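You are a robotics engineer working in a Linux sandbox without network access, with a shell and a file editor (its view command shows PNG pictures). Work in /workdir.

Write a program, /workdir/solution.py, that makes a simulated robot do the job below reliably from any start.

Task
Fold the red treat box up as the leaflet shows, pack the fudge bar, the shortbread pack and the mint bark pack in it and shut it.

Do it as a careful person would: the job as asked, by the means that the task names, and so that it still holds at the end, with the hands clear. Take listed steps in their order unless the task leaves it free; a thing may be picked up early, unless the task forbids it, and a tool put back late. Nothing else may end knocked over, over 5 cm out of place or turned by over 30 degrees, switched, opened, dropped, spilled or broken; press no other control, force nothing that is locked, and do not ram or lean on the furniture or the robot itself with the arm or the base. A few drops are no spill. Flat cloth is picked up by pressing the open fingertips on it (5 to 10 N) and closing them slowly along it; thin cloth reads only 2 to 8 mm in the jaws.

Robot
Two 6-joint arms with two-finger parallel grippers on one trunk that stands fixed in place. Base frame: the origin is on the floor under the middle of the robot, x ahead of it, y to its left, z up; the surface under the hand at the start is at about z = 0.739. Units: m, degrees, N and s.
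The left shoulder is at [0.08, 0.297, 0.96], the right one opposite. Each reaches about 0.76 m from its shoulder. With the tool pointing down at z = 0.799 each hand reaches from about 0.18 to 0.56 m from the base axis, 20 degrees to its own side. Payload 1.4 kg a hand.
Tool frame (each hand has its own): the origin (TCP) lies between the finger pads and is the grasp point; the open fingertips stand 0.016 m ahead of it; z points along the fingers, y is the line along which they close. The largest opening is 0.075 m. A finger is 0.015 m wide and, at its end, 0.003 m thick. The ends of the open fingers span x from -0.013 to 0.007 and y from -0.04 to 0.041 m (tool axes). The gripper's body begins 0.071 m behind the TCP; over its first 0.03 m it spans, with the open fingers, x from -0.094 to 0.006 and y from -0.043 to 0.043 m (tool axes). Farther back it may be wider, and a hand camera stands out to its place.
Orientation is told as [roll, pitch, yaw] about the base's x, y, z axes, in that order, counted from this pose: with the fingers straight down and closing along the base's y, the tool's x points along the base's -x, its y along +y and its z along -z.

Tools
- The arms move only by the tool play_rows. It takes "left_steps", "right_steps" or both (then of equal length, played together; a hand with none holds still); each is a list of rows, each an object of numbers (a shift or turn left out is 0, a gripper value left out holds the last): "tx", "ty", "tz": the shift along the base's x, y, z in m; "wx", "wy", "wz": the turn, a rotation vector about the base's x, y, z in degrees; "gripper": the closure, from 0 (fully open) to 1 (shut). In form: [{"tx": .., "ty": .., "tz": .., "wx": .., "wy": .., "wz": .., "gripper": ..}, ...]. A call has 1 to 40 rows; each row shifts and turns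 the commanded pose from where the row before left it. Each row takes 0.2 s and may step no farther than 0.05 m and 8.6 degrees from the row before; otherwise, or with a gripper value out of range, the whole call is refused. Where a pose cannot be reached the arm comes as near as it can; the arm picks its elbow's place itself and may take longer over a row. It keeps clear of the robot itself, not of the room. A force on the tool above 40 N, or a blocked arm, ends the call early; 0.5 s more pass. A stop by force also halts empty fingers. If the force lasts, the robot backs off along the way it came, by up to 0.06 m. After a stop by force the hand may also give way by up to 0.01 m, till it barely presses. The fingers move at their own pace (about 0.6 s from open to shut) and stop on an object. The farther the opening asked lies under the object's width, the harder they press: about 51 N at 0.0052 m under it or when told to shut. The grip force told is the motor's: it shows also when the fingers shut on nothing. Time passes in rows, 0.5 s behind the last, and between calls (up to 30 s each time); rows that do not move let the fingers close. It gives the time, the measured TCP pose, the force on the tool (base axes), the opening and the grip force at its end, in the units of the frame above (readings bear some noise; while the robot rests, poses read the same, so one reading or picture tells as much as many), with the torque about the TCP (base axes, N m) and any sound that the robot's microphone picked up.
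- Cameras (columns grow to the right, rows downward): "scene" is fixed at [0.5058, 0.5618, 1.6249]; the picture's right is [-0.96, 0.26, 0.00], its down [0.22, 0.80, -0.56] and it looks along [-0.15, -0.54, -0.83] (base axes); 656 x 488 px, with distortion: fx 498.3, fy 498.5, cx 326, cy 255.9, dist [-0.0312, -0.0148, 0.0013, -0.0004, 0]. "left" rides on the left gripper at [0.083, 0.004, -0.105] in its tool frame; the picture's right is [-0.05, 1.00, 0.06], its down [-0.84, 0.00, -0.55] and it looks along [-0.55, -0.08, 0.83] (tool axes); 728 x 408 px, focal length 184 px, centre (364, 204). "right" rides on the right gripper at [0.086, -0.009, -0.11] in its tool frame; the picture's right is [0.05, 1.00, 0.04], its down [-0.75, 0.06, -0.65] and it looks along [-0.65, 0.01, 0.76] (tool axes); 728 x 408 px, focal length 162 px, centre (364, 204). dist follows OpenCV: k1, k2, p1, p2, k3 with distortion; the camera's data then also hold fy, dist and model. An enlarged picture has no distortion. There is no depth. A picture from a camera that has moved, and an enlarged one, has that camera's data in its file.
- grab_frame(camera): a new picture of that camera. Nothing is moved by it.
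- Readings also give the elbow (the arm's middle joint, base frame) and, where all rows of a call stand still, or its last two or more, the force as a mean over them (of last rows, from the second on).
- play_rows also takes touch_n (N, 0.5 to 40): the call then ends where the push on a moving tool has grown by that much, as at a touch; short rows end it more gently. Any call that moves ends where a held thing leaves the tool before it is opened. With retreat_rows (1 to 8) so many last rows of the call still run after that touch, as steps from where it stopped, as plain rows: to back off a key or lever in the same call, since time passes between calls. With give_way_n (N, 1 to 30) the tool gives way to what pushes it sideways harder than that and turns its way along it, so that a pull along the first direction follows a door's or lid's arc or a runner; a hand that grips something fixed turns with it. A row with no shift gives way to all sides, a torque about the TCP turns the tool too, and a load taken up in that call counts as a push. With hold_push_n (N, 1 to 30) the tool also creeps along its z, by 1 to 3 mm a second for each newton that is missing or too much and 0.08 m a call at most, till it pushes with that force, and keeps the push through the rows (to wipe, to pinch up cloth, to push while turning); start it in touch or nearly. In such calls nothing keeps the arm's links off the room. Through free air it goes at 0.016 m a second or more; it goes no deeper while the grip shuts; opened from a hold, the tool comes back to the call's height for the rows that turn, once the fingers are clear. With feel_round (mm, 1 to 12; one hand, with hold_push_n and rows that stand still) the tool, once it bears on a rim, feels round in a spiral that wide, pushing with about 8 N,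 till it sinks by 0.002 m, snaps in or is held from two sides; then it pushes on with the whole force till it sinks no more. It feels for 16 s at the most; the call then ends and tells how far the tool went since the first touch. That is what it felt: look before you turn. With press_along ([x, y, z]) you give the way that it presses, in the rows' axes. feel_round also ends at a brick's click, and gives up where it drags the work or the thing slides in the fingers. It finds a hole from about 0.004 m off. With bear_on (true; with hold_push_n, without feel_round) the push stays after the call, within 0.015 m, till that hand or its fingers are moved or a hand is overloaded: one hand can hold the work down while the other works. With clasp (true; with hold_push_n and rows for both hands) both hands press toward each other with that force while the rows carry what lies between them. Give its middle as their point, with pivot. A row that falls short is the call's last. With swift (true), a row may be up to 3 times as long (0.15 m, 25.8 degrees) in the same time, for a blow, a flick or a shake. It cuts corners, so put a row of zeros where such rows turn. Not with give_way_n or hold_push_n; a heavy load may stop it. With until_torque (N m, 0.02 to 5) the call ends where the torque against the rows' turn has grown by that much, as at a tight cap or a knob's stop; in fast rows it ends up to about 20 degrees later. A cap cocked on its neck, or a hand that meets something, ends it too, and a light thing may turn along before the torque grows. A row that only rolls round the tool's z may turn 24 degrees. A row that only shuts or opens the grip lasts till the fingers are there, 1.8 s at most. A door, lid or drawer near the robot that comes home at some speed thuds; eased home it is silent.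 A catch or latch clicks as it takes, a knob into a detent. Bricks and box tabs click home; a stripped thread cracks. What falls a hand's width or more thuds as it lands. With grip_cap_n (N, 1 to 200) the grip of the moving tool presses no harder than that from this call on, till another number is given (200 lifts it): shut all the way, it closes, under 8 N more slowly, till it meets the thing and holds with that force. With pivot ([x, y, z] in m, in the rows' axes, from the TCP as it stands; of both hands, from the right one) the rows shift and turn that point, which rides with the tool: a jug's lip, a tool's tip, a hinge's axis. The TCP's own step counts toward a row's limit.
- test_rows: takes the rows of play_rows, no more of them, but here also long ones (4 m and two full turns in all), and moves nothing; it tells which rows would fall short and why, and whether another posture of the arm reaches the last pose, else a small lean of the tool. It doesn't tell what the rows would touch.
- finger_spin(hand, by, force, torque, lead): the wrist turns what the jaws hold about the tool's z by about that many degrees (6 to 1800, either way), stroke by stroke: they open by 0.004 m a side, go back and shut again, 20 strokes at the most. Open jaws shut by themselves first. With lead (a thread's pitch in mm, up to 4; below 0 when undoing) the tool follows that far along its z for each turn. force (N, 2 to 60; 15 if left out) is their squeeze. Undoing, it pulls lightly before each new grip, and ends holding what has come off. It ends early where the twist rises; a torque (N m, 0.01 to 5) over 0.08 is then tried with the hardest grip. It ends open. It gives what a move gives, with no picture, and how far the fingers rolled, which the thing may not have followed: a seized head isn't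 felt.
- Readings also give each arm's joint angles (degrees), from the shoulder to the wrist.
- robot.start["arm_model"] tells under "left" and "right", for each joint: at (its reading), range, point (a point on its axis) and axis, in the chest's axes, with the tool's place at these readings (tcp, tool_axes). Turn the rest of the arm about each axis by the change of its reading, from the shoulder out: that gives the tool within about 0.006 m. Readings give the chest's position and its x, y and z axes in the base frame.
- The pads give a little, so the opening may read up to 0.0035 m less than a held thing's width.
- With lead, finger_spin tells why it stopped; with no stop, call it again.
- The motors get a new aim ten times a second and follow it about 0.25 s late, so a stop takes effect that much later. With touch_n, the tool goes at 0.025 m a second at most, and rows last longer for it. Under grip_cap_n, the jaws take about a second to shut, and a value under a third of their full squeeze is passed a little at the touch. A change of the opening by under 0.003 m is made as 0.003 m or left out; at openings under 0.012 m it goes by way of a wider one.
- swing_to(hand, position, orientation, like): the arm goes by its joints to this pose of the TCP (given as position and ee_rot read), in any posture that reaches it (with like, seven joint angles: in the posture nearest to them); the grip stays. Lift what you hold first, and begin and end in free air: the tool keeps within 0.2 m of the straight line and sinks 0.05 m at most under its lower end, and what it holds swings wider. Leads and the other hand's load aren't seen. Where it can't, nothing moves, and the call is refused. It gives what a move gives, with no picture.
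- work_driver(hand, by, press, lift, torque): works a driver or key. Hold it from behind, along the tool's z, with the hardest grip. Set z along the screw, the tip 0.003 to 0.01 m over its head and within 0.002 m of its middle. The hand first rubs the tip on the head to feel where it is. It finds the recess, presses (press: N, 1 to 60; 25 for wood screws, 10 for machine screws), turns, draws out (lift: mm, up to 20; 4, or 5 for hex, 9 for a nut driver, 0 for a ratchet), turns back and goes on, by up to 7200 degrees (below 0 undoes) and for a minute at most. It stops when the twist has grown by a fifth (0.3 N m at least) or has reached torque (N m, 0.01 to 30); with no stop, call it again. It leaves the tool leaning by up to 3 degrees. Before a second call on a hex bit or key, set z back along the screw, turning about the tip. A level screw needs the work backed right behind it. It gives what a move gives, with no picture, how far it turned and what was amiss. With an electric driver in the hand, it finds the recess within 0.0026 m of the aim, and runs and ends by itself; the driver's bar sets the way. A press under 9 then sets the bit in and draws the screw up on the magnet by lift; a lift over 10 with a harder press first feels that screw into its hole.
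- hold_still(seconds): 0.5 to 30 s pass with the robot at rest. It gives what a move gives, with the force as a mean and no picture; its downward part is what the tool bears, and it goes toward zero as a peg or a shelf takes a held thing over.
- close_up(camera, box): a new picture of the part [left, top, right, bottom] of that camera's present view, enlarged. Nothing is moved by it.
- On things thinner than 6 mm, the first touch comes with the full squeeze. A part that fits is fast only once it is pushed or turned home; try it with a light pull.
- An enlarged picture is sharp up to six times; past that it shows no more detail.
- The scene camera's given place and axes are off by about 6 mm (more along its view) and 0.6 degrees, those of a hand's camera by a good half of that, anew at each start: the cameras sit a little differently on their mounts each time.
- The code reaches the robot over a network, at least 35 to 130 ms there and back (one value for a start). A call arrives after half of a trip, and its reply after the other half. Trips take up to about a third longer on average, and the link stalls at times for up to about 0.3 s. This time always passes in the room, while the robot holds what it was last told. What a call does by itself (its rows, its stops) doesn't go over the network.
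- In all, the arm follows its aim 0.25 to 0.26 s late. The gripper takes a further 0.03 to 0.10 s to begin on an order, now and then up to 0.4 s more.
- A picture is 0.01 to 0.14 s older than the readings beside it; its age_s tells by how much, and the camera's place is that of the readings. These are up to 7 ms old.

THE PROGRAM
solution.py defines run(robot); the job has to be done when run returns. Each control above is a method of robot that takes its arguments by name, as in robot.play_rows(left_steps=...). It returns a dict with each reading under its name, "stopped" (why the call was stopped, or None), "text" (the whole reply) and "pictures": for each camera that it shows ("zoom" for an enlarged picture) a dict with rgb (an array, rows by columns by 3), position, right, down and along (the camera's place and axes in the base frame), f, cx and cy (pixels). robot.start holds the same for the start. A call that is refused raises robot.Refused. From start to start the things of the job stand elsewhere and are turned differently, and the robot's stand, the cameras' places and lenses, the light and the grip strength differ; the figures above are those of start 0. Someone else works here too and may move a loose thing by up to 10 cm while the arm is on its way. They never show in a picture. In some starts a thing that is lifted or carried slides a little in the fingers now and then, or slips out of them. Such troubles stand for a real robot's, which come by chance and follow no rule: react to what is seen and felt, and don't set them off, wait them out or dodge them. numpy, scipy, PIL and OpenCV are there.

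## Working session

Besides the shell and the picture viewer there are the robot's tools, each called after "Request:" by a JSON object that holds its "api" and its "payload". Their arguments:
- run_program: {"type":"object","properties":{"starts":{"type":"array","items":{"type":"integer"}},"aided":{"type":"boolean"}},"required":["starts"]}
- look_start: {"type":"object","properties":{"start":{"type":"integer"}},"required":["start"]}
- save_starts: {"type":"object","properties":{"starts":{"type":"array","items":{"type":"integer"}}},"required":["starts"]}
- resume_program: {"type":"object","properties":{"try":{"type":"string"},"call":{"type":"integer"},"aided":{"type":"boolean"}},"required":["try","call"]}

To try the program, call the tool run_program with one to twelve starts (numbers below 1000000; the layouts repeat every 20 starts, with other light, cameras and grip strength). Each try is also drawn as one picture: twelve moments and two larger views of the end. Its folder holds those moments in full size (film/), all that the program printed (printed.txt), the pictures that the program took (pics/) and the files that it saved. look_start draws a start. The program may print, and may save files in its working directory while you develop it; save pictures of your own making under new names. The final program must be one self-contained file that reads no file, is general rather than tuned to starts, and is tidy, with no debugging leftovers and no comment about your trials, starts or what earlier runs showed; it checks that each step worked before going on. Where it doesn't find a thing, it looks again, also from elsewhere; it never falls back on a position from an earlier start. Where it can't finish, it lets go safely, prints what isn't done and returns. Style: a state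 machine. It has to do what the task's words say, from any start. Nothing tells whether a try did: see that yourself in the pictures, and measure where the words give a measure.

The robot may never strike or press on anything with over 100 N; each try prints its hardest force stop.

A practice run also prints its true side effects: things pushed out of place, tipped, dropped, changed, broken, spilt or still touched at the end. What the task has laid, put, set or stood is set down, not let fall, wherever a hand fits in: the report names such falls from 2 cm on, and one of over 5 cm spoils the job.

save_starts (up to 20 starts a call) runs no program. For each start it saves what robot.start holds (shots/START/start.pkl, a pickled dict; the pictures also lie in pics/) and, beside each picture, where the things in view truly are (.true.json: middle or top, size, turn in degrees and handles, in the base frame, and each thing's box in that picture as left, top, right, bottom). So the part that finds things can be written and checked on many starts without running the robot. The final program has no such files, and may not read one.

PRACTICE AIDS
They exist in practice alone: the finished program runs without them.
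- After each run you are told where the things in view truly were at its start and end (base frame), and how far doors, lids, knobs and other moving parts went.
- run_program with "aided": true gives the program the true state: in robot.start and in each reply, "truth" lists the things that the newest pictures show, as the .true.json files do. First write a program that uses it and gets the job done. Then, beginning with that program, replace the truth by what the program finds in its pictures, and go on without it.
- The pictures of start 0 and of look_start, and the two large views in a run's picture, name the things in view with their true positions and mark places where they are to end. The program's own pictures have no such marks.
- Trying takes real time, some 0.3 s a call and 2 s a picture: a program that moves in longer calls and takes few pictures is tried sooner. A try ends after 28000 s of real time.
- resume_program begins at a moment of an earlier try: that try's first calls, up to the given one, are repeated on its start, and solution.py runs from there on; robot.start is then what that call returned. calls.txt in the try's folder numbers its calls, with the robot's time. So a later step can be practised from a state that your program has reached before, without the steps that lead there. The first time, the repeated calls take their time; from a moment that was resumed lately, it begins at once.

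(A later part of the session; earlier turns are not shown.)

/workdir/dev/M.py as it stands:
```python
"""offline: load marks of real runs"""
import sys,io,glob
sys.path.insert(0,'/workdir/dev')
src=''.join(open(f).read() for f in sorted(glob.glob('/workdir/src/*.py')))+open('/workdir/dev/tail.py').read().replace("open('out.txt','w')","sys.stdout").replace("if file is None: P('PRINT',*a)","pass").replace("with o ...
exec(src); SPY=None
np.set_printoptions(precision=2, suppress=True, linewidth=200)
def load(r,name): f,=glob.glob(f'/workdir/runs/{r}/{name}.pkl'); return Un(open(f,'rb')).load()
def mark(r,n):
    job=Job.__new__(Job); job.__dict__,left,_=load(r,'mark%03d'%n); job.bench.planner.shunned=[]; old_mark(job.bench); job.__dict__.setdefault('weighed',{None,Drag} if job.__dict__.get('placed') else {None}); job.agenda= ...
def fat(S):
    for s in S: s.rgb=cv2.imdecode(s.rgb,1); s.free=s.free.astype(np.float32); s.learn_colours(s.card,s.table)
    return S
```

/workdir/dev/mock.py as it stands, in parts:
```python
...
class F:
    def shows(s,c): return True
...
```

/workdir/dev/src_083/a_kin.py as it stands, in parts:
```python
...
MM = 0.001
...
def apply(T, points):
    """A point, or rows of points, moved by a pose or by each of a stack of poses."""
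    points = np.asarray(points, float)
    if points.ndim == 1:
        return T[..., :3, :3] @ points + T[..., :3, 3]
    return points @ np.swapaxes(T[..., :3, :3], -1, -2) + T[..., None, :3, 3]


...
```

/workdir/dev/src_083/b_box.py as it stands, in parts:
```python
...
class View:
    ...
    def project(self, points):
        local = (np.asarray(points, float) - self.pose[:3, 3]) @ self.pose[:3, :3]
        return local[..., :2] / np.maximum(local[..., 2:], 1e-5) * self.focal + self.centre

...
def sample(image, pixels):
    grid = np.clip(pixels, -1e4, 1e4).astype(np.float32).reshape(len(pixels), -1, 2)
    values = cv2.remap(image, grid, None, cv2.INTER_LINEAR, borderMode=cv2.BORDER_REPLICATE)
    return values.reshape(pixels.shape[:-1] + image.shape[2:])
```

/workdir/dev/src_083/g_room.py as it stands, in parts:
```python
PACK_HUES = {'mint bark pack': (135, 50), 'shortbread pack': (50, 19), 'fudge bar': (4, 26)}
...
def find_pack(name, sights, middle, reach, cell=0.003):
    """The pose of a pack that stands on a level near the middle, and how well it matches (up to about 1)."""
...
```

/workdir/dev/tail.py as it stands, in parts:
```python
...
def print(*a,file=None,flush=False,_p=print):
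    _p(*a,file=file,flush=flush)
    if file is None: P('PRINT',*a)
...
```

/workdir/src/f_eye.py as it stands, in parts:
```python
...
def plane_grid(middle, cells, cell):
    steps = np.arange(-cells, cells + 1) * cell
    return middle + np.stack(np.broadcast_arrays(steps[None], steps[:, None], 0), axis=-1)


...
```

Request:
{"api": "run_program", "payload": {"starts": [2,4,10,13,6,9], "aided": true}}

```text
start 2: the program ran to its end; ended at 1339 s after 767 calls; force stops 1, the hardest at 76 N; side effects: none; picture: runs/086_start2/film.png
truly, at the start (base frame, m): red treat box middle [0.376, 0.206, 0.74], turned 174.0 degrees; fudge bar middle [0.338, 0.698, 0.749], turned -114.0 degrees; red treat box inside top [0.375, 0.204, 0.742], turned 174.0 degrees; shortbread pack middle [0.401, 0.523, 0.748], turned -37.0 degrees; mint bark pack middle [0.435, -0.249, 0.748], turned 144.0 degrees; red treat box right lid wing middle [0.251, -0.013, 0.74], turned to 0.0 degrees (shut 90.0, open 0.0); red treat box lid middle [0.352, -0.02, 0.74], turned to 0.0 degrees (shut 90.0, open 0.0); red treat box right back ear middle [0.253, 0.103, 0.74], turned to 0.0 degrees (shut 90.0, open 0.0); red treat box back wall middle [0.364, 0.09, 0.74], turned to -0.0 degrees (shut 90.0, open 0.0); red treat box right front ear middle [0.277, 0.334, 0.74], turned to -0.0 degrees (shut 90.0, open 0.0); red treat box lid flap middle [0.341, -0.126, 0.74], turned to 0.0 degrees (shut 90.0, open 0.0); red treat box wall top middle [0.391, 0.349, 0.74], turned to -0.0 degrees (shut 90.0, open 0.0); red treat box front wall middle [0.388, 0.322, 0.74], turned to -0.0 degrees (shut 90.0, open 0.0); red treat box left lid wing middle [0.452, -0.034, 0.74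], turned to 0.0 degrees (shut 90.0, open 0.0); red treat box inner wall middle [0.394, 0.377, 0.74], turned to 0.0 degrees (shut 90.0, open 0.0); red treat box right side middle [0.265, 0.218, 0.74], turned to 0.0 degrees (shut 90.0, open 0.0)
truly, at the end (base frame, m): red treat box middle [0.401, 0.06, 0.74], turned 178.0 degrees; fudge bar middle [0.403, 0.101, 0.752], turned 177.0 degrees; shortbread pack middle [0.401, 0.05, 0.751], turned -3.0 degrees; mint bark pack middle [0.402, -0.001, 0.751], turned 177.0 degrees; flour canister middle [0.133, 0.689, 0.8], turned -11.0 degrees; red treat box wall top middle [0.405, 0.149, 0.79], turned to 87.7 degrees (shut 90.0, open 0.0); red treat box right front ear middle [0.348, 0.151, 0.765], turned to 89.6 degrees (shut 90.0, open 0.0); red treat box front wall middle [0.405, 0.152, 0.765], turned to 89.4 degrees (shut 90.0, open 0.0); red treat box inner wall middle [0.405, 0.145, 0.766], turned to 91.4 degrees (shut 90.0, open 0.0); red treat box lid flap middle [0.405, 0.14, 0.763], turned to 85.1 degrees (shut 90.0, open 0.0)
truly, parts that move: red treat box right lid wing turns from 90 (shut) to 0 (open) degrees: 0 at the start, 0 to 166.1 on the way, 89.8 at the end; red treat box lid turns from 90 (shut) to 0 (open) degrees: 0 at the start, -1.3 to 94.6 on the way, 94.6 at the end; red treat box right back ear turns from 90 (shut) to 0 (open) degrees: 0 at the start, -35.6 to 163.7 on the way, 89.5 at the end; red treat box back wall turns from 90 (shut) to 0 (open) degrees: -0 at the start, -0.1 to 90.5 on the way, 87.6 at the end; red treat box right front ear turns from 90 (shut) to 0 (open) degrees: -0 at the start, -35.2 to 165.5 on the way, 89.6 at the end; red treat box lid flap turns from 90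 (shut) to 0 (open) degrees: 0 at the start, 0 to 110.1 on the way, 85.1 at the end; red treat box wall top turns from 90 (shut) to 0 (open) degrees: -0 at the start, -0 to 88.9 on the way, 87.7 at the end; red treat box front wall turns from 90 (shut) to 0 (open) degrees: -0 at the start, -0.1 to 90.7 on the way, 89.4 at the end
Setback in act: a hand fell short of its path.

start 4: the program ran to its end; ended at 1250 s after 705 calls; force stops 0; side effects: none; picture: runs/086_start4/film.png
truly, at the start (base frame, m): red treat box middle [0.259, 0.23, 0.734], turned -177.0 degrees; fudge bar middle [0.383, -0.27, 0.743], turned -125.0 degrees; red treat box inside top [0.26, 0.229, 0.735], turned -177.0 degrees; shortbread pack middle [0.332, 0.585, 0.742], turned 92.0 degrees; mint bark pack middle [0.232, 0.583, 0.742], turned -10.0 degrees; red treat box lid middle [0.273, 0.003, 0.734], turned to 0.0 degrees (shut 90.0, open 0.0); red treat box back wall middle [0.266, 0.114, 0.734], turned to -0.0 degrees (shut 90.0, open 0.0); red treat box right lid wing middle [0.172, -0.006, 0.734], turned to 0.0 degrees (shut 90.0, open 0.0); red treat box left lid wing middle [0.374, 0.006, 0.734], turned to 0.0 degrees (shut 90.0, open 0.0); red treat box lid flap middle [0.28, -0.103, 0.734], turned to 0.0 degrees (shut 90.0, open 0.0); red treat box right back ear middle [0.156, 0.108, 0.734], turned to 0.0 degrees (shut 90.0, open 0.0); red treat box left back ear middle [0.377, 0.121, 0.734], turned to 0.0 degrees (shut 90.0, open 0.0); red treat box right side middle [0.149, 0.224, 0.734], turned to 0.0 degrees (shut 90.0, open 0.0); red treat box inner wall middle [0.249, 0.402, 0.734], turned to 0.0 degrees (shut 90.0, open 0.0); red treat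 box left side middle [0.37, 0.237, 0.734], turned to 0.0 degrees (shut 90.0, open 0.0); red treat box wall top middle [0.251, 0.374, 0.734], turned to -0.0 degrees (shut 90.0, open 0.0)
truly, at the end (base frame, m): red treat box middle [0.384, 0.045, 0.734], turned 178.0 degrees; fudge bar middle [0.387, 0.084, 0.746], turned 178.0 degrees; red treat box inside top [0.384, 0.044, 0.735], turned 178.0 degrees; shortbread pack middle [0.383, 0.034, 0.745], turned -1.0 degrees; mint bark pack middle [0.382, -0.012, 0.745], turned -2.0 degrees
truly, parts that move: red treat box lid turns from 90 (shut) to 0 (open) degrees: 0 at the start, -1.3 to 94.6 on the way, 94.6 at the end; red treat box back wall turns from 90 (shut) to 0 (open) degrees: -0 at the start, -0.2 to 90.5 on the way, 87.6 at the end; red treat box right lid wing turns from 90 (shut) to 0 (open) degrees: 0 at the start, 0 to 166.7 on the way, 89.7 at the end; red treat box left lid wing turns from 90 (shut) to 0 (open) degrees: 0 at the start, 0 to 166.5 on the way, 89.9 at the end; red treat box lid flap turns from 90 (shut) to 0 (open) degrees: 0 at the start, 0 to 103.5 on the way, 85.1 at the end; red treat box right back ear turns from 90 (shut) to 0 (open) degrees: 0 at the start, -37.1 to 168.7 on the way, 89.5 at the end; red treat box left back ear turns from 90 (shut) to 0 (open) degrees: 0 at the start, -29 to 159.2 on the way, 89.4 at the end; red treat box right side turns from 90 (shut) to 0 (open) degrees: 0 at the start, 0 to 151 on the way, 89.6 at the end

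start 10: the program ran to its end; ended at 1174 s after 681 calls; force stops 0; side effects: none; picture: runs/086_start10/film.png
truly, at the start (base frame, m): red treat box middle [0.429, 0.049, 0.747], turned 150.0 degrees; fudge bar middle [0.408, 0.343, 0.756], turned -162.0 degrees; red treat box inside top [0.428, 0.047, 0.748], turned 150.0 degrees; shortbread pack middle [0.311, -0.4, 0.755], turned -109.0 degrees; mint bark pack middle [0.743, 0.368, 0.755], turned -44.0 degrees; red treat box right lid wing middle [0.227, -0.102, 0.747], turned to 0.0 degrees (shut 90.0, open 0.0); red treat box right back ear middle [0.275, 0.003, 0.747], turned to 0.0 degrees (shut 90.0, open 0.0); red treat box lid middle [0.317, -0.149, 0.747], turned to 0.0 degrees (shut 90.0, open 0.0); red treat box back wall middle [0.371, -0.053, 0.747], turned to -0.0 degrees (shut 90.0, open 0.0); red treat box right front ear middle [0.39, 0.206, 0.747], turned to -0.0 degrees (shut 90.0, open 0.0); red treat box right side middle [0.332, 0.103, 0.747], turned to 0.0 degrees (shut 90.0, open 0.0); red treat box lid flap middle [0.264, -0.242, 0.747], turned to 0.0 degrees (shut 90.0, open 0.0); red treat box front wall middle [0.486, 0.15, 0.747], turned to -0.0 degrees (shut 90.0, open 0.0); red treat box left lid wing middle [0.403, -0.202, 0.747], turned to 0.0 degrees (shut 90.0, open 0.0); red treat box wall top middle [0.5, 0.174, 0.747], turned to -0.0 degrees (shut 90.0, open 0.0); red treat box left back ear middle [0.468, -0.107, 0.747], turned to 0.0 degrees (shut 90.0, open 0.0)
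truly, at the end (base frame, m): red treat box middle [0.402, 0.067, 0.747], turned 178.0 degrees; fudge bar middle [0.476, 0.318, 0.756], turned -161.0 degrees; red treat box inside top [0.402, 0.066, 0.748], turned 178.0 degrees; shortbread pack middle [0.311, -0.4, 0.755], turned -109.0 degrees; mint bark pack middle [0.391, 0.012, 0.758], turned -3.0 degrees; spray bottle middle [0.291, -0.606, 0.88], turned -5.0 degrees
truly, parts that move: red treat box right lid wing turns from 90 (shut) to 0 (open) degrees: 0 at the start, 0 to 165.2 on the way, 89.8 at the end; red treat box right back ear turns from 90 (shut) to 0 (open) degrees: 0 at the start, -31.5 to 163.7 on the way, 84.6 at the end; red treat box lid turns from 90 (shut) to 0 (open) degrees: 0 at the start, -1.3 to 26.5 on the way, 8.2 at the end; red treat box back wall turns from 90 (shut) to 0 (open) degrees: -0 at the start, -0.5 to 36.9 on the way, 36.9 at the end; red treat box right front ear turns from 90 (shut) to 0 (open) degrees: -0 at the start, -31.1 to 168.9 on the way, 89.6 at the end; red treat box right side turns from 90 (shut) to 0 (open) degrees: 0 at the start, 0 to 149.4 on the way, 89.1 at the end; red treat box lid flap turns from 90 (shut) to 0 (open) degrees: 0 at the start, 0 to 113.6 on the way, 59.3 at the end; red treat box front wall turns from 90 (shut) to 0 (open) degrees: -0 at the start, -0.1 to 90.7 on the way, 89.4 at the end
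Setback in act: the shortbread pack is not where it was.
Setback in plan: there is no room for the right hand.
Setback in plan: there is no room for the right hand.
Setback in plan: there is no room for the right hand.
Setback in plan: there is no room for the right hand.
Setback in plan: there is no room for the right hand.
Setback in plan: there is no room for the right hand.
Setback in plan: there is no room for the right hand.
Not done: pack the shortbread pack; pack the fudge bar; shut the lid

start 13: the program ran to its end; ended at 1300 s after 760 calls; force stops 1, the hardest at 47 N; side effects: none; picture: runs/086_start13/film.png
truly, at the start (base frame, m): red treat box middle [0.387, -0.123, 0.749], turned -5.0 degrees; fudge bar middle [0.578, 0.21, 0.757], turned 48.0 degrees; red treat box inside top [0.387, -0.121, 0.75], turned -5.0 degrees; shortbread pack middle [0.716, 0.062, 0.757], turned 31.0 degrees; mint bark pack middle [0.326, -0.503, 0.757], turned 126.0 degrees; red treat box front wall middle [0.378, -0.238, 0.749], turned to -0.0 degrees (shut 90.0, open 0.0); red treat box left front ear middle [0.267, -0.23, 0.749], turned to -0.0 degrees (shut 90.0, open 0.0); red treat box wall top middle [0.375, -0.266, 0.749], turned to -0.0 degrees (shut 90.0, open 0.0); red treat box inner wall middle [0.373, -0.294, 0.749], turned to 0.0 degrees (shut 90.0, open 0.0); red treat box left side middle [0.277, -0.113, 0.749], turned to 0.0 degrees (shut 90.0, open 0.0); red treat box right front ear middle [0.488, -0.249, 0.749], turned to -0.0 degrees (shut 90.0, open 0.0); red treat box right side middle [0.498, -0.132, 0.749], turned to 0.0 degrees (shut 90.0, open 0.0); red treat box back wall middle [0.397, -0.007, 0.749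], turned to -0.0 degrees (shut 90.0, open 0.0); red treat box left back ear middle [0.286, 0.002, 0.749], turned to 0.0 degrees (shut 90.0, open 0.0); red treat box lid flap middle [0.415, 0.21, 0.749], turned to 0.0 degrees (shut 90.0, open 0.0); red treat box right back ear middle [0.508, -0.017, 0.749], turned to 0.0 degrees (shut 90.0, open 0.0)
truly, at the end (base frame, m): red treat box middle [0.402, -0.088, 0.749], turned 5.0 degrees; green cup middle [0.476, -0.673, 0.83], turned -49.0 degrees; red treat box left front ear middle [0.353, -0.182, 0.773], turned to 89.6 degrees (shut 90.0, open 0.0); red treat box wall top middle [0.41, -0.176, 0.798], turned to 89.6 degrees (shut 90.0, open 0.0)
truly, parts that move: red treat box front wall turns from 90 (shut) to 0 (open) degrees: -0 at the start, -0.1 to 90.6 on the way, 89.4 at the end; red treat box left front ear turns from 90 (shut) to 0 (open) degrees: -0 at the start, -35.1 to 168.7 on the way, 89.6 at the end; red treat box wall top turns from 90 (shut) to 0 (open) degrees: -0 at the start, -0 to 97.4 on the way, 89.6 at the end; red treat box inner wall turns from 90 (shut) to 0 (open) degrees: 0 at the start, 0 to 103 on the way, 89.6 at the end; red treat box left side turns from 90 (shut) to 0 (open) degrees: 0 at the start, 0 to 150.7 on the way, 89.6 at the end; red treat box right front ear turns from 90 (shut) to 0 (open) degrees: -0 at the start, -30.9 to 154.9 on the way, 89.6 at the end; red treat box right side turns from 90 (shut) to 0 (open) degrees: 0 at the start, 0 to 149.5 on the way, 89.6 at the end; red treat box back wall turns from 90 (shut) to 0 (open) degrees: -0 at the start, -0.1 to 90.5 on the way, 87.6 at the end

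start 6: the program ran to its end; ended at 1294 s after 754 calls; force stops 1, the hardest at 40 N; side effects: none; picture: runs/086_start6/film.png
truly, at the start (base frame, m): red treat box middle [0.436, 0.048, 0.738], turned -172.0 degrees; fudge bar middle [0.561, 0.334, 0.746], turned 70.0 degrees; red treat box inside top [0.437, 0.046, 0.739], turned -172.0 degrees; shortbread pack middle [0.259, 0.422, 0.747], turned 155.0 degrees; mint bark pack middle [0.66, -0.362, 0.747], turned 22.0 degrees; red treat box right back ear middle [0.342, -0.082, 0.738], turned to 0.0 degrees (shut 90.0, open 0.0); red treat box right side middle [0.326, 0.033, 0.738], turned to 0.0 degrees (shut 90.0, open 0.0); red treat box right front ear middle [0.31, 0.149, 0.738], turned to -0.0 degrees (shut 90.0, open 0.0); red treat box inner wall middle [0.413, 0.218, 0.738], turned to 0.0 degrees (shut 90.0, open 0.0); red treat box wall top middle [0.417, 0.191, 0.738], turned to -0.0 degrees (shut 90.0, open 0.0); red treat box front wall middle [0.421, 0.163, 0.738], turned to -0.0 degrees (shut 90.0, open 0.0); red treat box right lid wing middle [0.367, -0.194, 0.738], turned to 0.0 degrees (shut 90.0, open 0.0); red treat box back wall middle [0.452, -0.067, 0.738], turned to -0.0 degrees (shut 90.0, open 0.0); red treat box lid middle [0.467, -0.177, 0.738], turned to 0.0 degrees (shut 90.0, open 0.0); red treat box left front ear middle [0.53, 0.179, 0.738], turned to -0.0 degrees (shut 90.0, open 0.0); red treat box left back ear middle [0.562, -0.052, 0.738], turned to 0.0 degrees (shut 90.0, open 0.0)
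truly, at the end (base frame, m): red treat box middle [0.374, 0.091, 0.738], turned 175.0 degrees; fudge bar middle [0.377, 0.134, 0.749], turned 175.0 degrees; shortbread pack middle [0.368, 0.083, 0.75], turned 175.0 degrees; powdered sugar canister middle [0.571, 0.58, 0.837], turned 78.0 degrees; red treat box wall top middle [0.381, 0.179, 0.787], turned to 87.7 degrees (shut 90.0, open 0.0); red treat box front wall middle [0.382, 0.182, 0.762], turned to 89.4 degrees (shut 90.0, open 0.0)
truly, parts that move: red treat box right back ear turns from 90 (shut) to 0 (open) degrees: 0 at the start, -31 to 168.3 on the way, 89.5 at the end; red treat box right side turns from 90 (shut) to 0 (open) degrees: 0 at the start, 0 to 149.3 on the way, 89.6 at the end; red treat box right front ear turns from 90 (shut) to 0 (open) degrees: -0 at the start, -30.6 to 167.8 on the way, 89.6 at the end; red treat box inner wall turns from 90 (shut) to 0 (open) degrees: 0 at the start, 0 to 124.4 on the way, 91.4 at the end; red treat box wall top turns from 90 (shut) to 0 (open) degrees: -0 at the start, -0 to 89.3 on the way, 87.7 at the end; red treat box front wall turns from 90 (shut) to 0 (open) degrees: -0 at the start, -0.1 to 90.6 on the way, 89.4 at the end; red treat box right lid wing turns from 90 (shut) to 0 (open) degrees: 0 at the start, 0 to 160.9 on the way, 87.9 at the end; red treat box back wall turns from 90 (shut) to 0 (open) degrees: -0 at the start, -0.1 to 90.5 on the way, 87.6 at the end
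Setback in act: a hand fell short of its path.
Setback in act: a hand fell short of its path.

start 9: the program ran to its end; ended at 1484 s after 825 calls; force stops 1, the hardest at 40 N; side effects: none; picture: runs/086_start9/film.png
truly, at the start (base frame, m): red treat box middle [0.438, 0.17, 0.735], turned -140.0 degrees; fudge bar middle [0.628, 0.537, 0.743], turned -41.0 degrees; red treat box inside top [0.439, 0.169, 0.737], turned -140.0 degrees; shortbread pack middle [0.409, 0.458, 0.744], turned -118.0 degrees; mint bark pack middle [0.588, -0.237, 0.744], turned -121.0 degrees; red treat box right side middle [0.353, 0.099, 0.735], turned to 0.0 degrees (shut 90.0, open 0.0); red treat box right back ear middle [0.427, 0.01, 0.735], turned to 0.0 degrees (shut 90.0, open 0.0); red treat box inner wall middle [0.329, 0.302, 0.735], turned to 0.0 degrees (shut 90.0, open 0.0); red treat box wall top middle [0.346, 0.281, 0.735], turned to -0.0 degrees (shut 90.0, open 0.0); red treat box front wall middle [0.364, 0.26, 0.735], turned to -0.0 degrees (shut 90.0, open 0.0); red treat box right front ear middle [0.278, 0.19, 0.735], turned to -0.0 degrees (shut 90.0, open 0.0); red treat box left front ear middle [0.449, 0.332, 0.735], turned to -0.0 degrees (shut 90.0, open 0.0); red treat box right lid wing middle [0.508, -0.072, 0.735], turned to 0.0 degrees (shut 90.0, open 0.0); red treat box back wall middle [0.513, 0.081, 0.735], turned to -0.0 degrees (shut 90.0, open 0.0); red treat box left side middle [0.524, 0.241, 0.735], turned to 0.0 degrees (shut 90.0, open 0.0); red treat box lid middle [0.584, -0.004, 0.735], turned to 0.0 degrees (shut 90.0, open 0.0)
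truly, at the end (base frame, m): red treat box middle [0.413, 0.075, 0.735], turned 179.0 degrees
truly, parts that move: red treat box right side turns from 90 (shut) to 0 (open) degrees: 0 at the start, 0 to 150.5 on the way, 89.6 at the end; red treat box right back ear turns from 90 (shut) to 0 (open) degrees: 0 at the start, -35.4 to 166.4 on the way, 89.5 at the end; red treat box inner wall turns from 90 (shut) to 0 (open) degrees: 0 at the start, -0.1 to 123.6 on the way, 90.9 at the end; red treat box wall top turns from 90 (shut) to 0 (open) degrees: -0 at the start, -0.1 to 89.9 on the way, 88.3 at the end; red treat box front wall turns from 90 (shut) to 0 (open) degrees: -0 at the start, -0.2 to 90.6 on the way, 89.4 at the end; red treat box right front ear turns from 90 (shut) to 0 (open) degrees: -0 at the start, -34.9 to 170.7 on the way, 89.6 at the end; red treat box left front ear turns from 90 (shut) to 0 (open) degrees: -0 at the start, -31.4 to 160.1 on the way, 89.6 at the end; red treat box right lid wing turns from 90 (shut) to 0 (open) degrees: 0 at the start, 0 to 164.6 on the way, 89.1 at the end
```

```bash
cd /workdir && python3 dev/brief.py 086 | cut -c1-1100
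```

```text
086_start10 |80 side+ 21 33 62 79 85 |146 Drag |159 side- 15 24 32 62 81 86 |234 fe+ 87 |257 fe- 78 |280 inner 5 10 16 |318 Front clk clk |358 be+ 84 |381 be- 85 |404 wing+ 34/28 60 88 93 |459 wing- 15 37 90 94 |513 flap 27 59 |539 Lift |561 Stand |580 Hook:mbp |597 ^mbp |619 mbp |644 sp [act: the shortbread pack is not where it was.] [plan: there is no room for the right hand.] [plan: there is no room for the right hand.] [plan: there is no room for the right hand.] [plan: there is no room for the right hand.] [plan: there is no room for the right hand.] [plan: there is no room for the right hand.] [plan: there is no room for the right hand.] [Not done: pack the shortbread pack; pack the fudge bar; shut the lid] END 681 t1173 be+=85 lid=8 back=37 flap=59 wing-=94 be-=85 

086_start13 |81 side+ 17 28 36 66 82 86 |155 ^fb |176 Drag |189 side- 21 31 39 62 80 86 |265 fe+ 80 |288 fe- 0/-14 -0/-14 87 |311 inner 5 9 |337 Front clk clk F40 |372 be+ 81 |395 be- 86 |418 wing+ 21 40 87 92 |469 wing- 2 1 29 64 88 92 |547 flap 30 60 |573 Lift |596 Stand |615 mbp |638 Hook:sp |651 ^sp |670 sp |691 fb |716 Shut END 760 t1299 flap=85 lid=95 

086_start2 |80 side- 14 18 31 40 72 84 |156 ^mbp |177 Drag |190 side+ 22 37 61 80 86 |255 fe+ 86 86 |282 fe- 82 |305 inner 5 10 |331 Front F40 clk clk |368 be+ 85 |391 be- 84 |414 wing+ 29 62 87 92 |469 wing- 20 36 78 91 |523 flap 28 57 |549 Lift |571 Stand |590 mbp THUD [act: a hand fell short of its path.] |620 Hook:mbp |633 ^mbp |651 mbp |672 sp |695 fb |714 Shut flap~69/85 be-~77/90* END 767 t1338 lid=95 flap=85 

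086_start4 |80 side- 16/8 |96 Shove |107 side- 22 34 60 80 85 |171 ^fb |191 Drag |204 side+ 22 35 65 82 87 |274 fe+ 86 |296 fe- 0/-10 -0/-10 82 |319 inner 6 |333 Front clk clk |369 be+ 87 |392 be- 82 |415 wing+ 28 76 84 92 |472 wing- 22 73 90 |515 flap 29 52 |540 Lift |562 Stand |581 mbp |602 sp |623 fb |645 Shut END 705 t1249 lid=95 flap=85 

086_start6 |80 side+ 20 31 58 79 86 |151 Drag |162 side- 0 1 13 17 30 59 83 87 |258 fe+ 87 |281 fe- 80 |304 inner 5 11 |330 Front clk clk |369 be+ 87 |392 be- 84 |415 wing+ 24/18 43/37 80 87 |466 wing- 7 30 65 88 94 |533 flap 29 56 |559 Lift F40 [act: a hand fell short of its path.] |593 Stand |612 mbp [act: a hand fell short of its path.] |657 sp |680 fb |700 Shut END 754 t1293 lid=95 flap=85 

086_start9 |81 side+ F40 5 18 35 60 79 86 |160 ^mbp |180 Drag |193 side- 6 10 11 22 29 32 40 71 82 87 |314 Drag |325 fe+ 88 |348 fe- 82 |371 inner 4 10 |399 Front clk clk |438 be+ 96/86 86 |464 be- 82 |487 Drag |500 wing+ 28 60 84 90 |553 wing- 12 30 52 90 94 |613 flap 25 56 |639 Lift |662 Stand |681 mbp |702 sp |725 ^fb |748 fb |768 Shut END 825 t1483 lid=95 flap=85 
```

```bash
cd /workdir && cat > dev/seg.sh <<'EOF'
#!/bin/bash
# seg.sh run from to : log lines between two call numbers
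awk -v a=$2 -v b=$3 '{ if ($2 ~ /^[0-9]+$/) n=$2 } n>=a && n<=b && $1!="why"' /workdir/runs/$1/out.txt | cut -c1-${4:-190}
EOF
chmod +x dev/seg.sh; dev/seg.sh 086_start2 348 368; echo; dev/seg.sh 086_start2 590 622; echo; dev/seg.sh 086_start10 644 681 | uniq; echo; dev/seg.sh 086_start13 288 311
```

```text
do 348 L(50 -98 83) e(0 0 0) F(1 -3 -2) top=8 front=71 inner=30 fe-=86
do 349 R(85 74 23) e(-2 -1 -1) F(4 3 14) o2/52 fe+=88 side+=90
do 350 L(47 -78 82) e(-3 -1 1) F(6 -4 2) front=86 side-=82 fe-=89
do 351 L(49 -90 71) e(-1 7 6) F(7 0 3) o53/0 front=90 inner=33
do 352 L(50 -83 61) e(0 6 5) F(7 -2 5) o56/1 top=14 inner=44 fe-=91
do 353 L(50 -78 45) e(0 4 0) F(7 -1 4) o57/1 inner=75
do 354 L(49 -78 34) e(-1 0 -2) F(7 -4 6) o50/1 inner=100
do 355 L(50 -74 33) e(0 3 4) F(8 -3 5) o38/1 top=11 inner=110
do 356 L(50 -74 31) e(0 3 11) F(6 -4 9) o34/3 top=14 inner=114
do 357 L(49 -78 27) e(-1 3 17) F(4 -3 12) o26/6 top=26 inner=118 side-=85
do 358 L(48 -87 26) e(-1 1 16) F(-7 4 7) o9/45 top=52 inner=125
NOTE ['stopped in row 6 (left hand): the force on the tool passed its limit at 76 N (the readings are from after the stop); the commanded pose is now the mea']
do 359 L(52 -87 15) e(0 0 0) F(1 0 5) o19/0 top=70 inner=101 side-=88
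do 360 L(54 -87 15) e(5 1 5) F(-11 3 3) o8/52 B(395 44 -178) inner=109
NOTE ['heard: click, click']
do 361 L(57 -88 9) e(8 0 -2) F(0 1 28) o13/0 top=89 inner=91
do 362 L(51 -92 68) e(2 -4 -6) F(0 -1 -4) o25/0
look 368 sl 0.96 (403 51 179) front~95/89 0s
MARK 368 Ear:be+
ACT 368 t644 Ear:be+ R(52 109 71)z(29 -51 -81)x(61 -55 57)-1 L(88 -40 24)z(0 26 -97)x(0 -97 -26)-0

look 590 sr 0.90 (394 51 176) back~42/37 lid~3/8 flap~61/57 0s
MARK 590 Pack:mbp
ACT 590 t1064 Pack:mbp R(0 58 92)z(-17 3 -98)x(97 -16 -17)-0
pack 594 mbp 0.78 (476 -403 167) err (4 -2 -1) true (486 -405 167)
do 597 R(-115 446 3) e(-1 -1 0) F(1 -1 1) o65/0 back=37
do 598 R(-115 446 3) e(-1 0 0) F(1 0 0) o36/9
do 599 R(-111 445 73) e(2 -2 -5) F(1 0 -4) o36/9
NOTE ['heard: thud', 'stopped in row 15 (right hand): the held thing left the tool; the commanded pose is now the measured one']
PRINT Setback in act: a hand fell short of its path.
look 613 slr 0.91 (394 52 176) flap~62/57 0s
pack 613 mbp 0.48 -
look 620 slr 0.88 (391 53 177) lid~0/8 flap~62/57 wing-~96/91 0s
pack 620 mbp 0.84 (535 -190 162) err (4 4 1) true (547 -191 160)
RE SetAside:mbp 0s
MARK 620 SetAside:mbp
RE Hook:mbp SetAside:mbp 0s
MARK 620 Hook:mbp
ACT 620 t1109 Hook:mbp R(-117 297 75)z(7 -25 -97)x(49 85 -18)-2

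pack 644 mbp 0.96 (395 12 -2) err (1 -2 1) true (391 12 -3)
MARK 644 Pack:sp
ACT 644 t1129 Pack:sp R(0 8 92)z(5 17 -98)x(-30 -94 -17)-0
pack 650 sp 0.44 -
PRINT Setback in act: the shortbread pack is not where it was.
PRINT Setback in plan: there is no room for the right hand.
PRINT Not done: pack the shortbread pack; pack the fudge bar; shut the lid
END 681 t1173 wing+=90 be+=85 lid=8 back=37 fe+=90 side+=89 flap=59 front=89 wing-=94 top=88 be-=85 side-=89 inner=91 fe-=90

look 288 sr 0.84 (393 -62 0) fe+~78/80 fe-~-0/-14* 0s
MARK 288 Ear:fe-
ACT 288 t485 Ear:fe- R(-54 -109 74)z(0 69 -72)x(-26 69 67)-1 L(-88 70 24)z(0 -26 -97)x(0 97 -26)-0
look 294 sl 0.82 (392 -62 0) fe-~0/-14* 0s
do 297 L(-87 69 24) e(1 -1 0) F(-2 3 2) o23/0
do 298 L(-87 70 24) e(1 0 0) F(-3 3 2) o2/54
do 299 L(-87 68 24) e(0 -2 0) F(-1 0 15) o2/54
look 303 sr 0.93 (391 -62 0) fe-~-0/-14* 0s
do 304 R(-74 -53 24) e(-8 2 -4) F(5 -3 -4) fe-=169
do 305 R(-54 -108 71) e(-1 1 -3) F(-1 1 -3) fe-=87
look 311 sr 0.96 (391 -62 0) fe-~87/87 0s
MARK 311 Fold:inner
ACT 311 t524 Fold:inner R(0 -125 2)z(17 0 -98)x(-98 0 -17)-1
```

```bash
cd /workdir && for r in runs/08[16]_*; do echo -n "${r:5} "; awk '$1=="ACT"{t=$4} t~/Front/ && $1=="do" && $0~/\/[45][0-9]/ && $0!~/o[12]\//{print $2,$5,$8,$12,$13,$14,$15}' $r/out.txt | tr '\n' '|'; echo; done; for r in runs/08[16]_*; do echo -n "${r:5} "; awk '$1=="ACT"{t=$4;n=0} t~/Pack|SetA/ && $1=="do"{n++; if(n==2) print substr(t,index(t,":")+1),$12}' $r/out.txt | tr '\n' ' '; echo; done; cat > /tmp/t.py <<'EOF'
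from M import *
def show(run,n):
    name,S,a,level,box,tb,packs=load(run,'pack%03d'%n); S=fat(S); out=[]
    for s in S:
        g=plane_grid(np.r_[a[0][:2],level+0.021],100,0.0012); out.append(sample(s.rgb,s.project(g))*(0.6+0.4*s.shows(s.project(g)))[...,None]); print(s.camera,s.table,find_pack(name,[s],np.r_[a[0][:2],level],0.1,0.002)[1])
    out.append(cv2.resize(S[1].rgb,(358,201)))
    return np.hstack(out)
cv2.imwrite('/workdir/dev/a.png',np.vstack([show('086_start10',650),show('086_start2',594)])[...,::-1])
EOF
PYTHONPATH=dev python3 /tmp/t.py
```

```text
081_start0 352 10) 0) o9/49 B(417 8 180)|
081_start2 
081_start3 379 10) 0) o8/58 B(391 58 -174)|
081_start4 
081_start5 378 13) 3) o8/45 top=57 inner=122 |
081_start7 383 14) 4) o8/45 top=56 inner=123 |
086_start10 348 25) 15) o8/45 top=54 side-=87 inner=124|350 14) 3) o9/53   |
086_start13 364 15) 4) o9/54 top=77 inner=103 fe+=90|
086_start2 358 26) 16) o9/45 top=52 inner=125 |360 15) 5) o8/52 B(395 44 -178)|
086_start4 361 12) 2) o8/51 B(393 39 -180)|
086_start6 359 16) 5) o8/55 top=56  |
086_start9 428 22) 11) o8/50 inner=124 top=55 side-=87|430 15) 5) o8/57 inner=109  |
081_start0 mbp o38/6 fb o38/7 mbp o39/3 sp o39/6 fb o37/8 
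081_start2 
081_start3 mbp o41/4 sp o42/9 fb o42/8 fb o42/6 
081_start4 
081_start5 mbp o36/8 sp o36/6 mbp o36/6 sp o36/6 fb o37/7 
081_start7 fb o38/6 mbp o40/7 sp  
086_start10 mbp o36/7 mbp o36/4 
086_start13 fb o37/8 mbp o38/3 sp o38/3 sp o38/7 fb o38/4 
086_start2 mbp o37/7 mbp o36/9 mbp o37/5 mbp o37/7 sp o38/8 fb o38/8 
086_start4 fb o39/7 mbp o39/3 sp o39/8 fb o39/5 
086_start6 mbp o37/6 mbp o37/4 sp o36/7 fb o41/4 
086_start9 mbp o35/9 mbp o35/8 sp o37/7 fb o37/8 fb o38/7 Traceback (most recent call last):
  File "/tmp/t.py", line 1, in <module>
    from M import *
  File "/workdir/dev/M.py", line 5, in <module>
    exec(src); SPY=None
    ~~~~^^^^^
  File "<string>", line 7, in <module>
ModuleNotFoundError: No module named 'cv2'
```

View /workdir/dev/a.png

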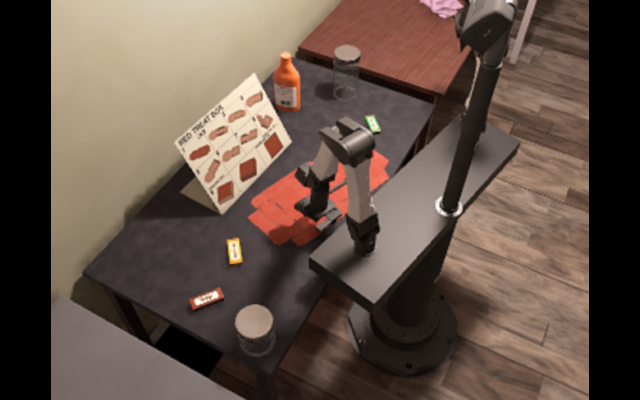

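```bash
cd /workdir && cat > dev/py <<'EOF'
#!/bin/bash
OMP_NUM_THREADS=1 OPENBLAS_NUM_THREADS=1 PYTHONPATH=/workdir/dev:$PYTHONPATH exec python3 "$@"
EOF
chmod +x dev/py; dev/py /tmp/t.py
```

```text
scene [109.92 102.15  95.3 ] 0.2580606937408447
right [86.19 75.92 77.3 ] 0.3854789137840271
scene [86.51 75.23 73.86] 0.823391318321228
right [82.02 70.37 72.7 ] 0.8665784597396851[ WARN:0@0.404] global loadsave.cpp:1063 imwrite_ Unsupported depth image for selected encoder is fallbacked to CV_8U.
```

View /workdir/dev/a.png

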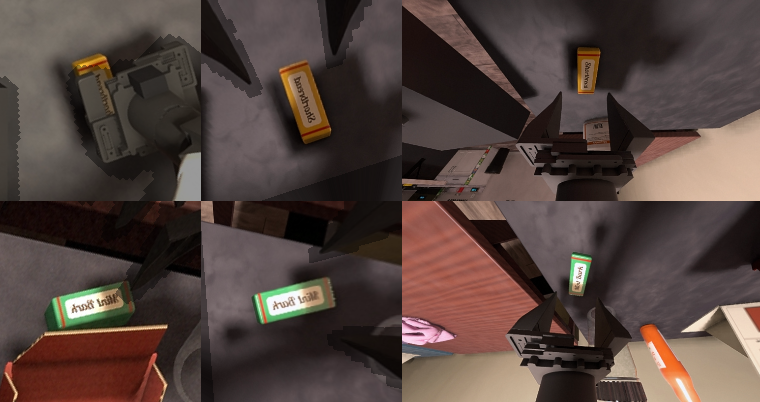

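```bash
cd /workdir && cat > /tmp/t.py <<'EOF'
from M import *
import collections
H=collections.defaultdict(list)
rim=np.array([(x,y,10.5) for x in range(-30,31,10) for y in (-16,16)]+[(x,y,10.5) for x in (-47,47) for y in (-10,0,10)])*MM
for f in sorted(glob.glob('/workdir/runs/0[78]*/pack*.pkl')):
    run,n=f.split('/')[-2:]
    if run[:3] not in('075','076','077','081','086'): continue
    name,S,a,level,box,tb,packs=load(run,n[:-4]); S=fat(S)
    if len(S)!=2: continue
    old=dict(PACK_HUES); PACK_HUES['shortbread pack']=(45,22)
    for s in S:
        T,m=find_pack(name,[s],np.r_[a[0][:2],level],0.04,0.002)
        px=s.project(apply(T,rim)); ok=s.shows(px)
        if ok.mean()<0.8: continue
        c=(sample(s.rgb,px)/s.table.astype(np.float32)+np.float32(.04))[ok]; h=cv2.cvtColor(c[None],cv2.COLOR_RGB2HSV)[0]; h[:,0]=(h[:,0]+90)%360-90
        H[name,s.camera[0]=='s'].append((*np.median(h,0),m,run+n))
    PACK_HUES.update(old)
for k,v in sorted(H.items()):
    a=np.array([x[:4] for x in v]); print(k,len(v),'hue',np.percentile(a[:,0],[0,10,50,90,100]),'sat',np.percentile(a[:,1],[0,50]),'m',np.sort(a[:,3])[:5],[x[4] for x in v if x[3]<0.6])
EOF
dev/py /tmp/t.py; dev/seg.sh 086_start6 566 593;  dev/seg.sh 086_start6 612 640; dev/seg.sh 086_start4 351 363;  dev/seg.sh 086_start13 354 366
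```

```text
('fudge bar', False) 43 hue [ 9.88 13.69 18.48 25.52 71.52] sat [0.06 0.59] m [0.31 0.72 0.77 0.79 0.85] ['086_start13pack695.pkl']
('fudge bar', True) 20 hue [  0.7    4.86  17.66  25.56 227.69] sat [0.02 0.62] m [0.1  0.13 0.61 0.7  0.8 ] ['081_start3pack682.pkl', '086_start13pack695.pkl']
('mint bark pack', False) 54 hue [104.19 123.   134.44 140.4  155.49] sat [0.22 0.47] m [0.18 0.51 0.57 0.62 0.62] ['086_start13pack621.pkl', '086_start6pack657.pkl', '086_start9pack180.pkl']
('mint bark pack', True) 29 hue [  0.32  14.02 131.91 138.23 139.53] sat [0.31 0.48] m [0.19 0.21 0.23 0.27 0.39] ['076_start1pack626.pkl', '077_start19pack169.pkl', '081_start0pack567.pkl', '081_start5pack607.pkl', '086_start13pack621.pkl', '086_start2pack633.pkl', '086_start2pack651.pkl', '086_start9pack702.pkl']
('shortbread pack', False) 35 hue [35.18 41.45 50.68 61.56 73.51] sat [0.04 0.53] m [0.31 0.48 0.57 0.6  0.67] ['077_start8pack667.pkl', '086_start10pack650.pkl', '086_start13pack651.pkl', '086_start6pack680.pkl']
('shortbread pack', True) 21 hue [-11.82  13.86  44.8   56.54  59.4 ] sat [0.38 0.58] m [0.   0.01 0.03 0.62 0.73] ['077_start19pack679.pkl', '077_start19pack683.pkl', '081_start5pack628.pkl']
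do 566 L(4 -51 1) e(0 0 0) F(0 0 1)
PRINT Setback in act: a hand fell short of its path.
look 572 sr 0.91 (367 85 176) back~0/-0? 0s
ACT 572 t989 Lift:_ R(82 252 133)z(0 0 -100)x(0 100 0)-2 L(0 -52 2)z(0 0 -100)x(100 0 0)-0
look 576 sl 0.92 (367 85 176) 0s
do 577 L(2 -53 0) e(2 -1 -2) F(-1 2 21) B(373 80 175)
look 581 sr 0.88 (367 85 176) 0s
do 584 R(81 267 23) e(-1 -2 -1) F(-2 -1 -2) o23/0
do 585 R(82 269 23) e(0 -1 0) F(-1 0 0) o2/26
do 586 R(83 156 156) e(1 6 -8) F(4 10 -7) o2/27 tilt1
do 587 R(82 246 79) e(0 -7 3) F(2 0 5) o3/28 wing+=90 lid=10
do 588 R(79 252 124) e(-3 0 -2) F(0 0 -2) o22/0 wing+=87 lid=-2
do 589 L(1 -50 72) e(1 2 -3) F(0 -1 -4)
look 593 sr 0.77 0.79 0.79 0.11 (366 84 176) back~15/15 1s
MARK 593 Stand:_
ACT 593 t1026 Stand:_ R(0 310 65)z(0 0 -100)x(100 0 0)-0 L(-40 -52 2)z(-10 18 -98)x(99 1 -10)-8
look 612 sr 0.94 (366 85 176) back~38/37 lid~7/8 1s
MARK 612 Pack:mbp
ACT 612 t1069 Pack:mbp R(0 58 92)z(-45 -22 -87)x(78 38 -50)-2
pack 616 mbp 0.82 (644 -355 24) err (-14 5 1) true (660 -362 22)
do 619 R(-314 417 5) e(-1 0 1) F(17 -2 1) o63/0 back=37
do 620 R(-314 417 4) e(-1 0 0) F(6 -2 2) o37/6
NOTE ['stopped in row 8 (right hand): the held thing left the tool; the commanded pose is now the measured one']
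do 621 R(-312 416 76) e(0 0 0) F(0 0 -1) o15/0
PRINT Setback in act: a hand fell short of its path.
look 634 slr 0.88 (367 84 176) flap~61/56 0s
pack 634 mbp 0.69 (629 -350 21) err (-9 3 0) true (641 -356 21)
ACT 634 t1101 Pack:mbp R(0 58 92)z(-45 -22 -87)x(78 38 -50)-2
pack 640 mbp 0.78 (627 -350 21) err (-11 4 0) true (641 -356 21)
do 351 L(52 -97 83) e(2 0 0) F(2 -4 -3) inner=24 top=18 front=69 fe-=86
do 352 R(85 72 24) e(-2 -3 0) F(4 1 15) o2/51 fe+=88
do 353 L(47 -77 83) e(-3 0 2) F(6 -3 2) side+=90 front=84 fe-=89
do 354 L(50 -92 69) e(0 4 3) F(6 0 3) o54/1 front=90
do 355 L(50 -85 60) e(0 4 4) F(6 -2 7) o57/1 inner=32 top=25 fe-=92
do 356 L(50 -79 45) e(0 4 1) F(7 -2 6) o57/1 top=50 fe-=95
do 357 L(50 -75 37) e(0 4 1) F(7 -2 6) o50/1 inner=35 top=66
do 358 L(50 -75 31) e(0 3 2) F(7 -4 4) o38/0 side-=89 top=86 fe-=91
do 359 L(50 -75 21) e(0 2 2) F(7 -3 6) o35/1 inner=42 top=97
do 360 L(51 -79 12) e(1 2 2) F(7 -3 6) o25/2 inner=62
do 361 L(48 -88 12) e(-1 1 2) F(-7 5 2) o8/51 B(393 39 -180) inner=108 top=72
NOTE ['heard: click, click']
do 362 L(52 -88 8) e(2 0 -2) F(0 1 28) o12/1 inner=88 top=91
do 363 L(50 -90 70) e(1 -2 -4) F(2 0 -3) o24/0
do 354 R(-52 -97 83) e(-2 0 0) F(0 -4 -3) front=70 top=15 inner=24 fe+=86
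do 355 L(-85 73 24) e(2 -2 0) F(-3 2 13) o2/54 side-=89
do 356 R(-47 -76 83) e(3 1 2) F(-6 -3 2) front=86 fe+=89 side+=82
do 357 R(-49 -90 70) e(1 6 5) F(-7 0 3) o54/1 front=90 fe-=90 fe+=91
do 358 R(-50 -84 61) e(0 4 5) F(-8 -2 5) o57/0 top=23 inner=34
do 359 R(-50 -78 46) e(0 4 2) F(-8 -1 6) o57/1 top=46 inner=38 fe+=96
do 360 R(-49 -74 40) e(1 4 4) F(-7 -1 6) o50/1 top=54 inner=43
do 361 R(-50 -74 32) e(0 3 3) F(-8 -2 5) o38/1 top=74 inner=46 side+=88
do 362 R(-50 -75 20) e(0 2 0) F(-8 -2 7) o35/0 top=96 fe+=92 side+=90
do 363 R(-50 -78 14) e(0 3 4) F(-6 -2 6) o24/2 inner=60
do 364 R(-48 -87 15) e(1 1 4) F(5 3 1) o9/54 top=77 inner=103 fe+=90
NOTE ['heard: click, click', 'stopped in row 6 (right hand): the force on the tool passed its limit at 47 N (the readings are from after the stop); the commanded pose is now the me']
do 365 R(-49 -87 11) e(0 0 0) F(4 2 2) o17/1 top=90 inner=89
do 366 R(-51 -90 66) e(-1 -2 -7) F(-1 0 -5) o24/0
```

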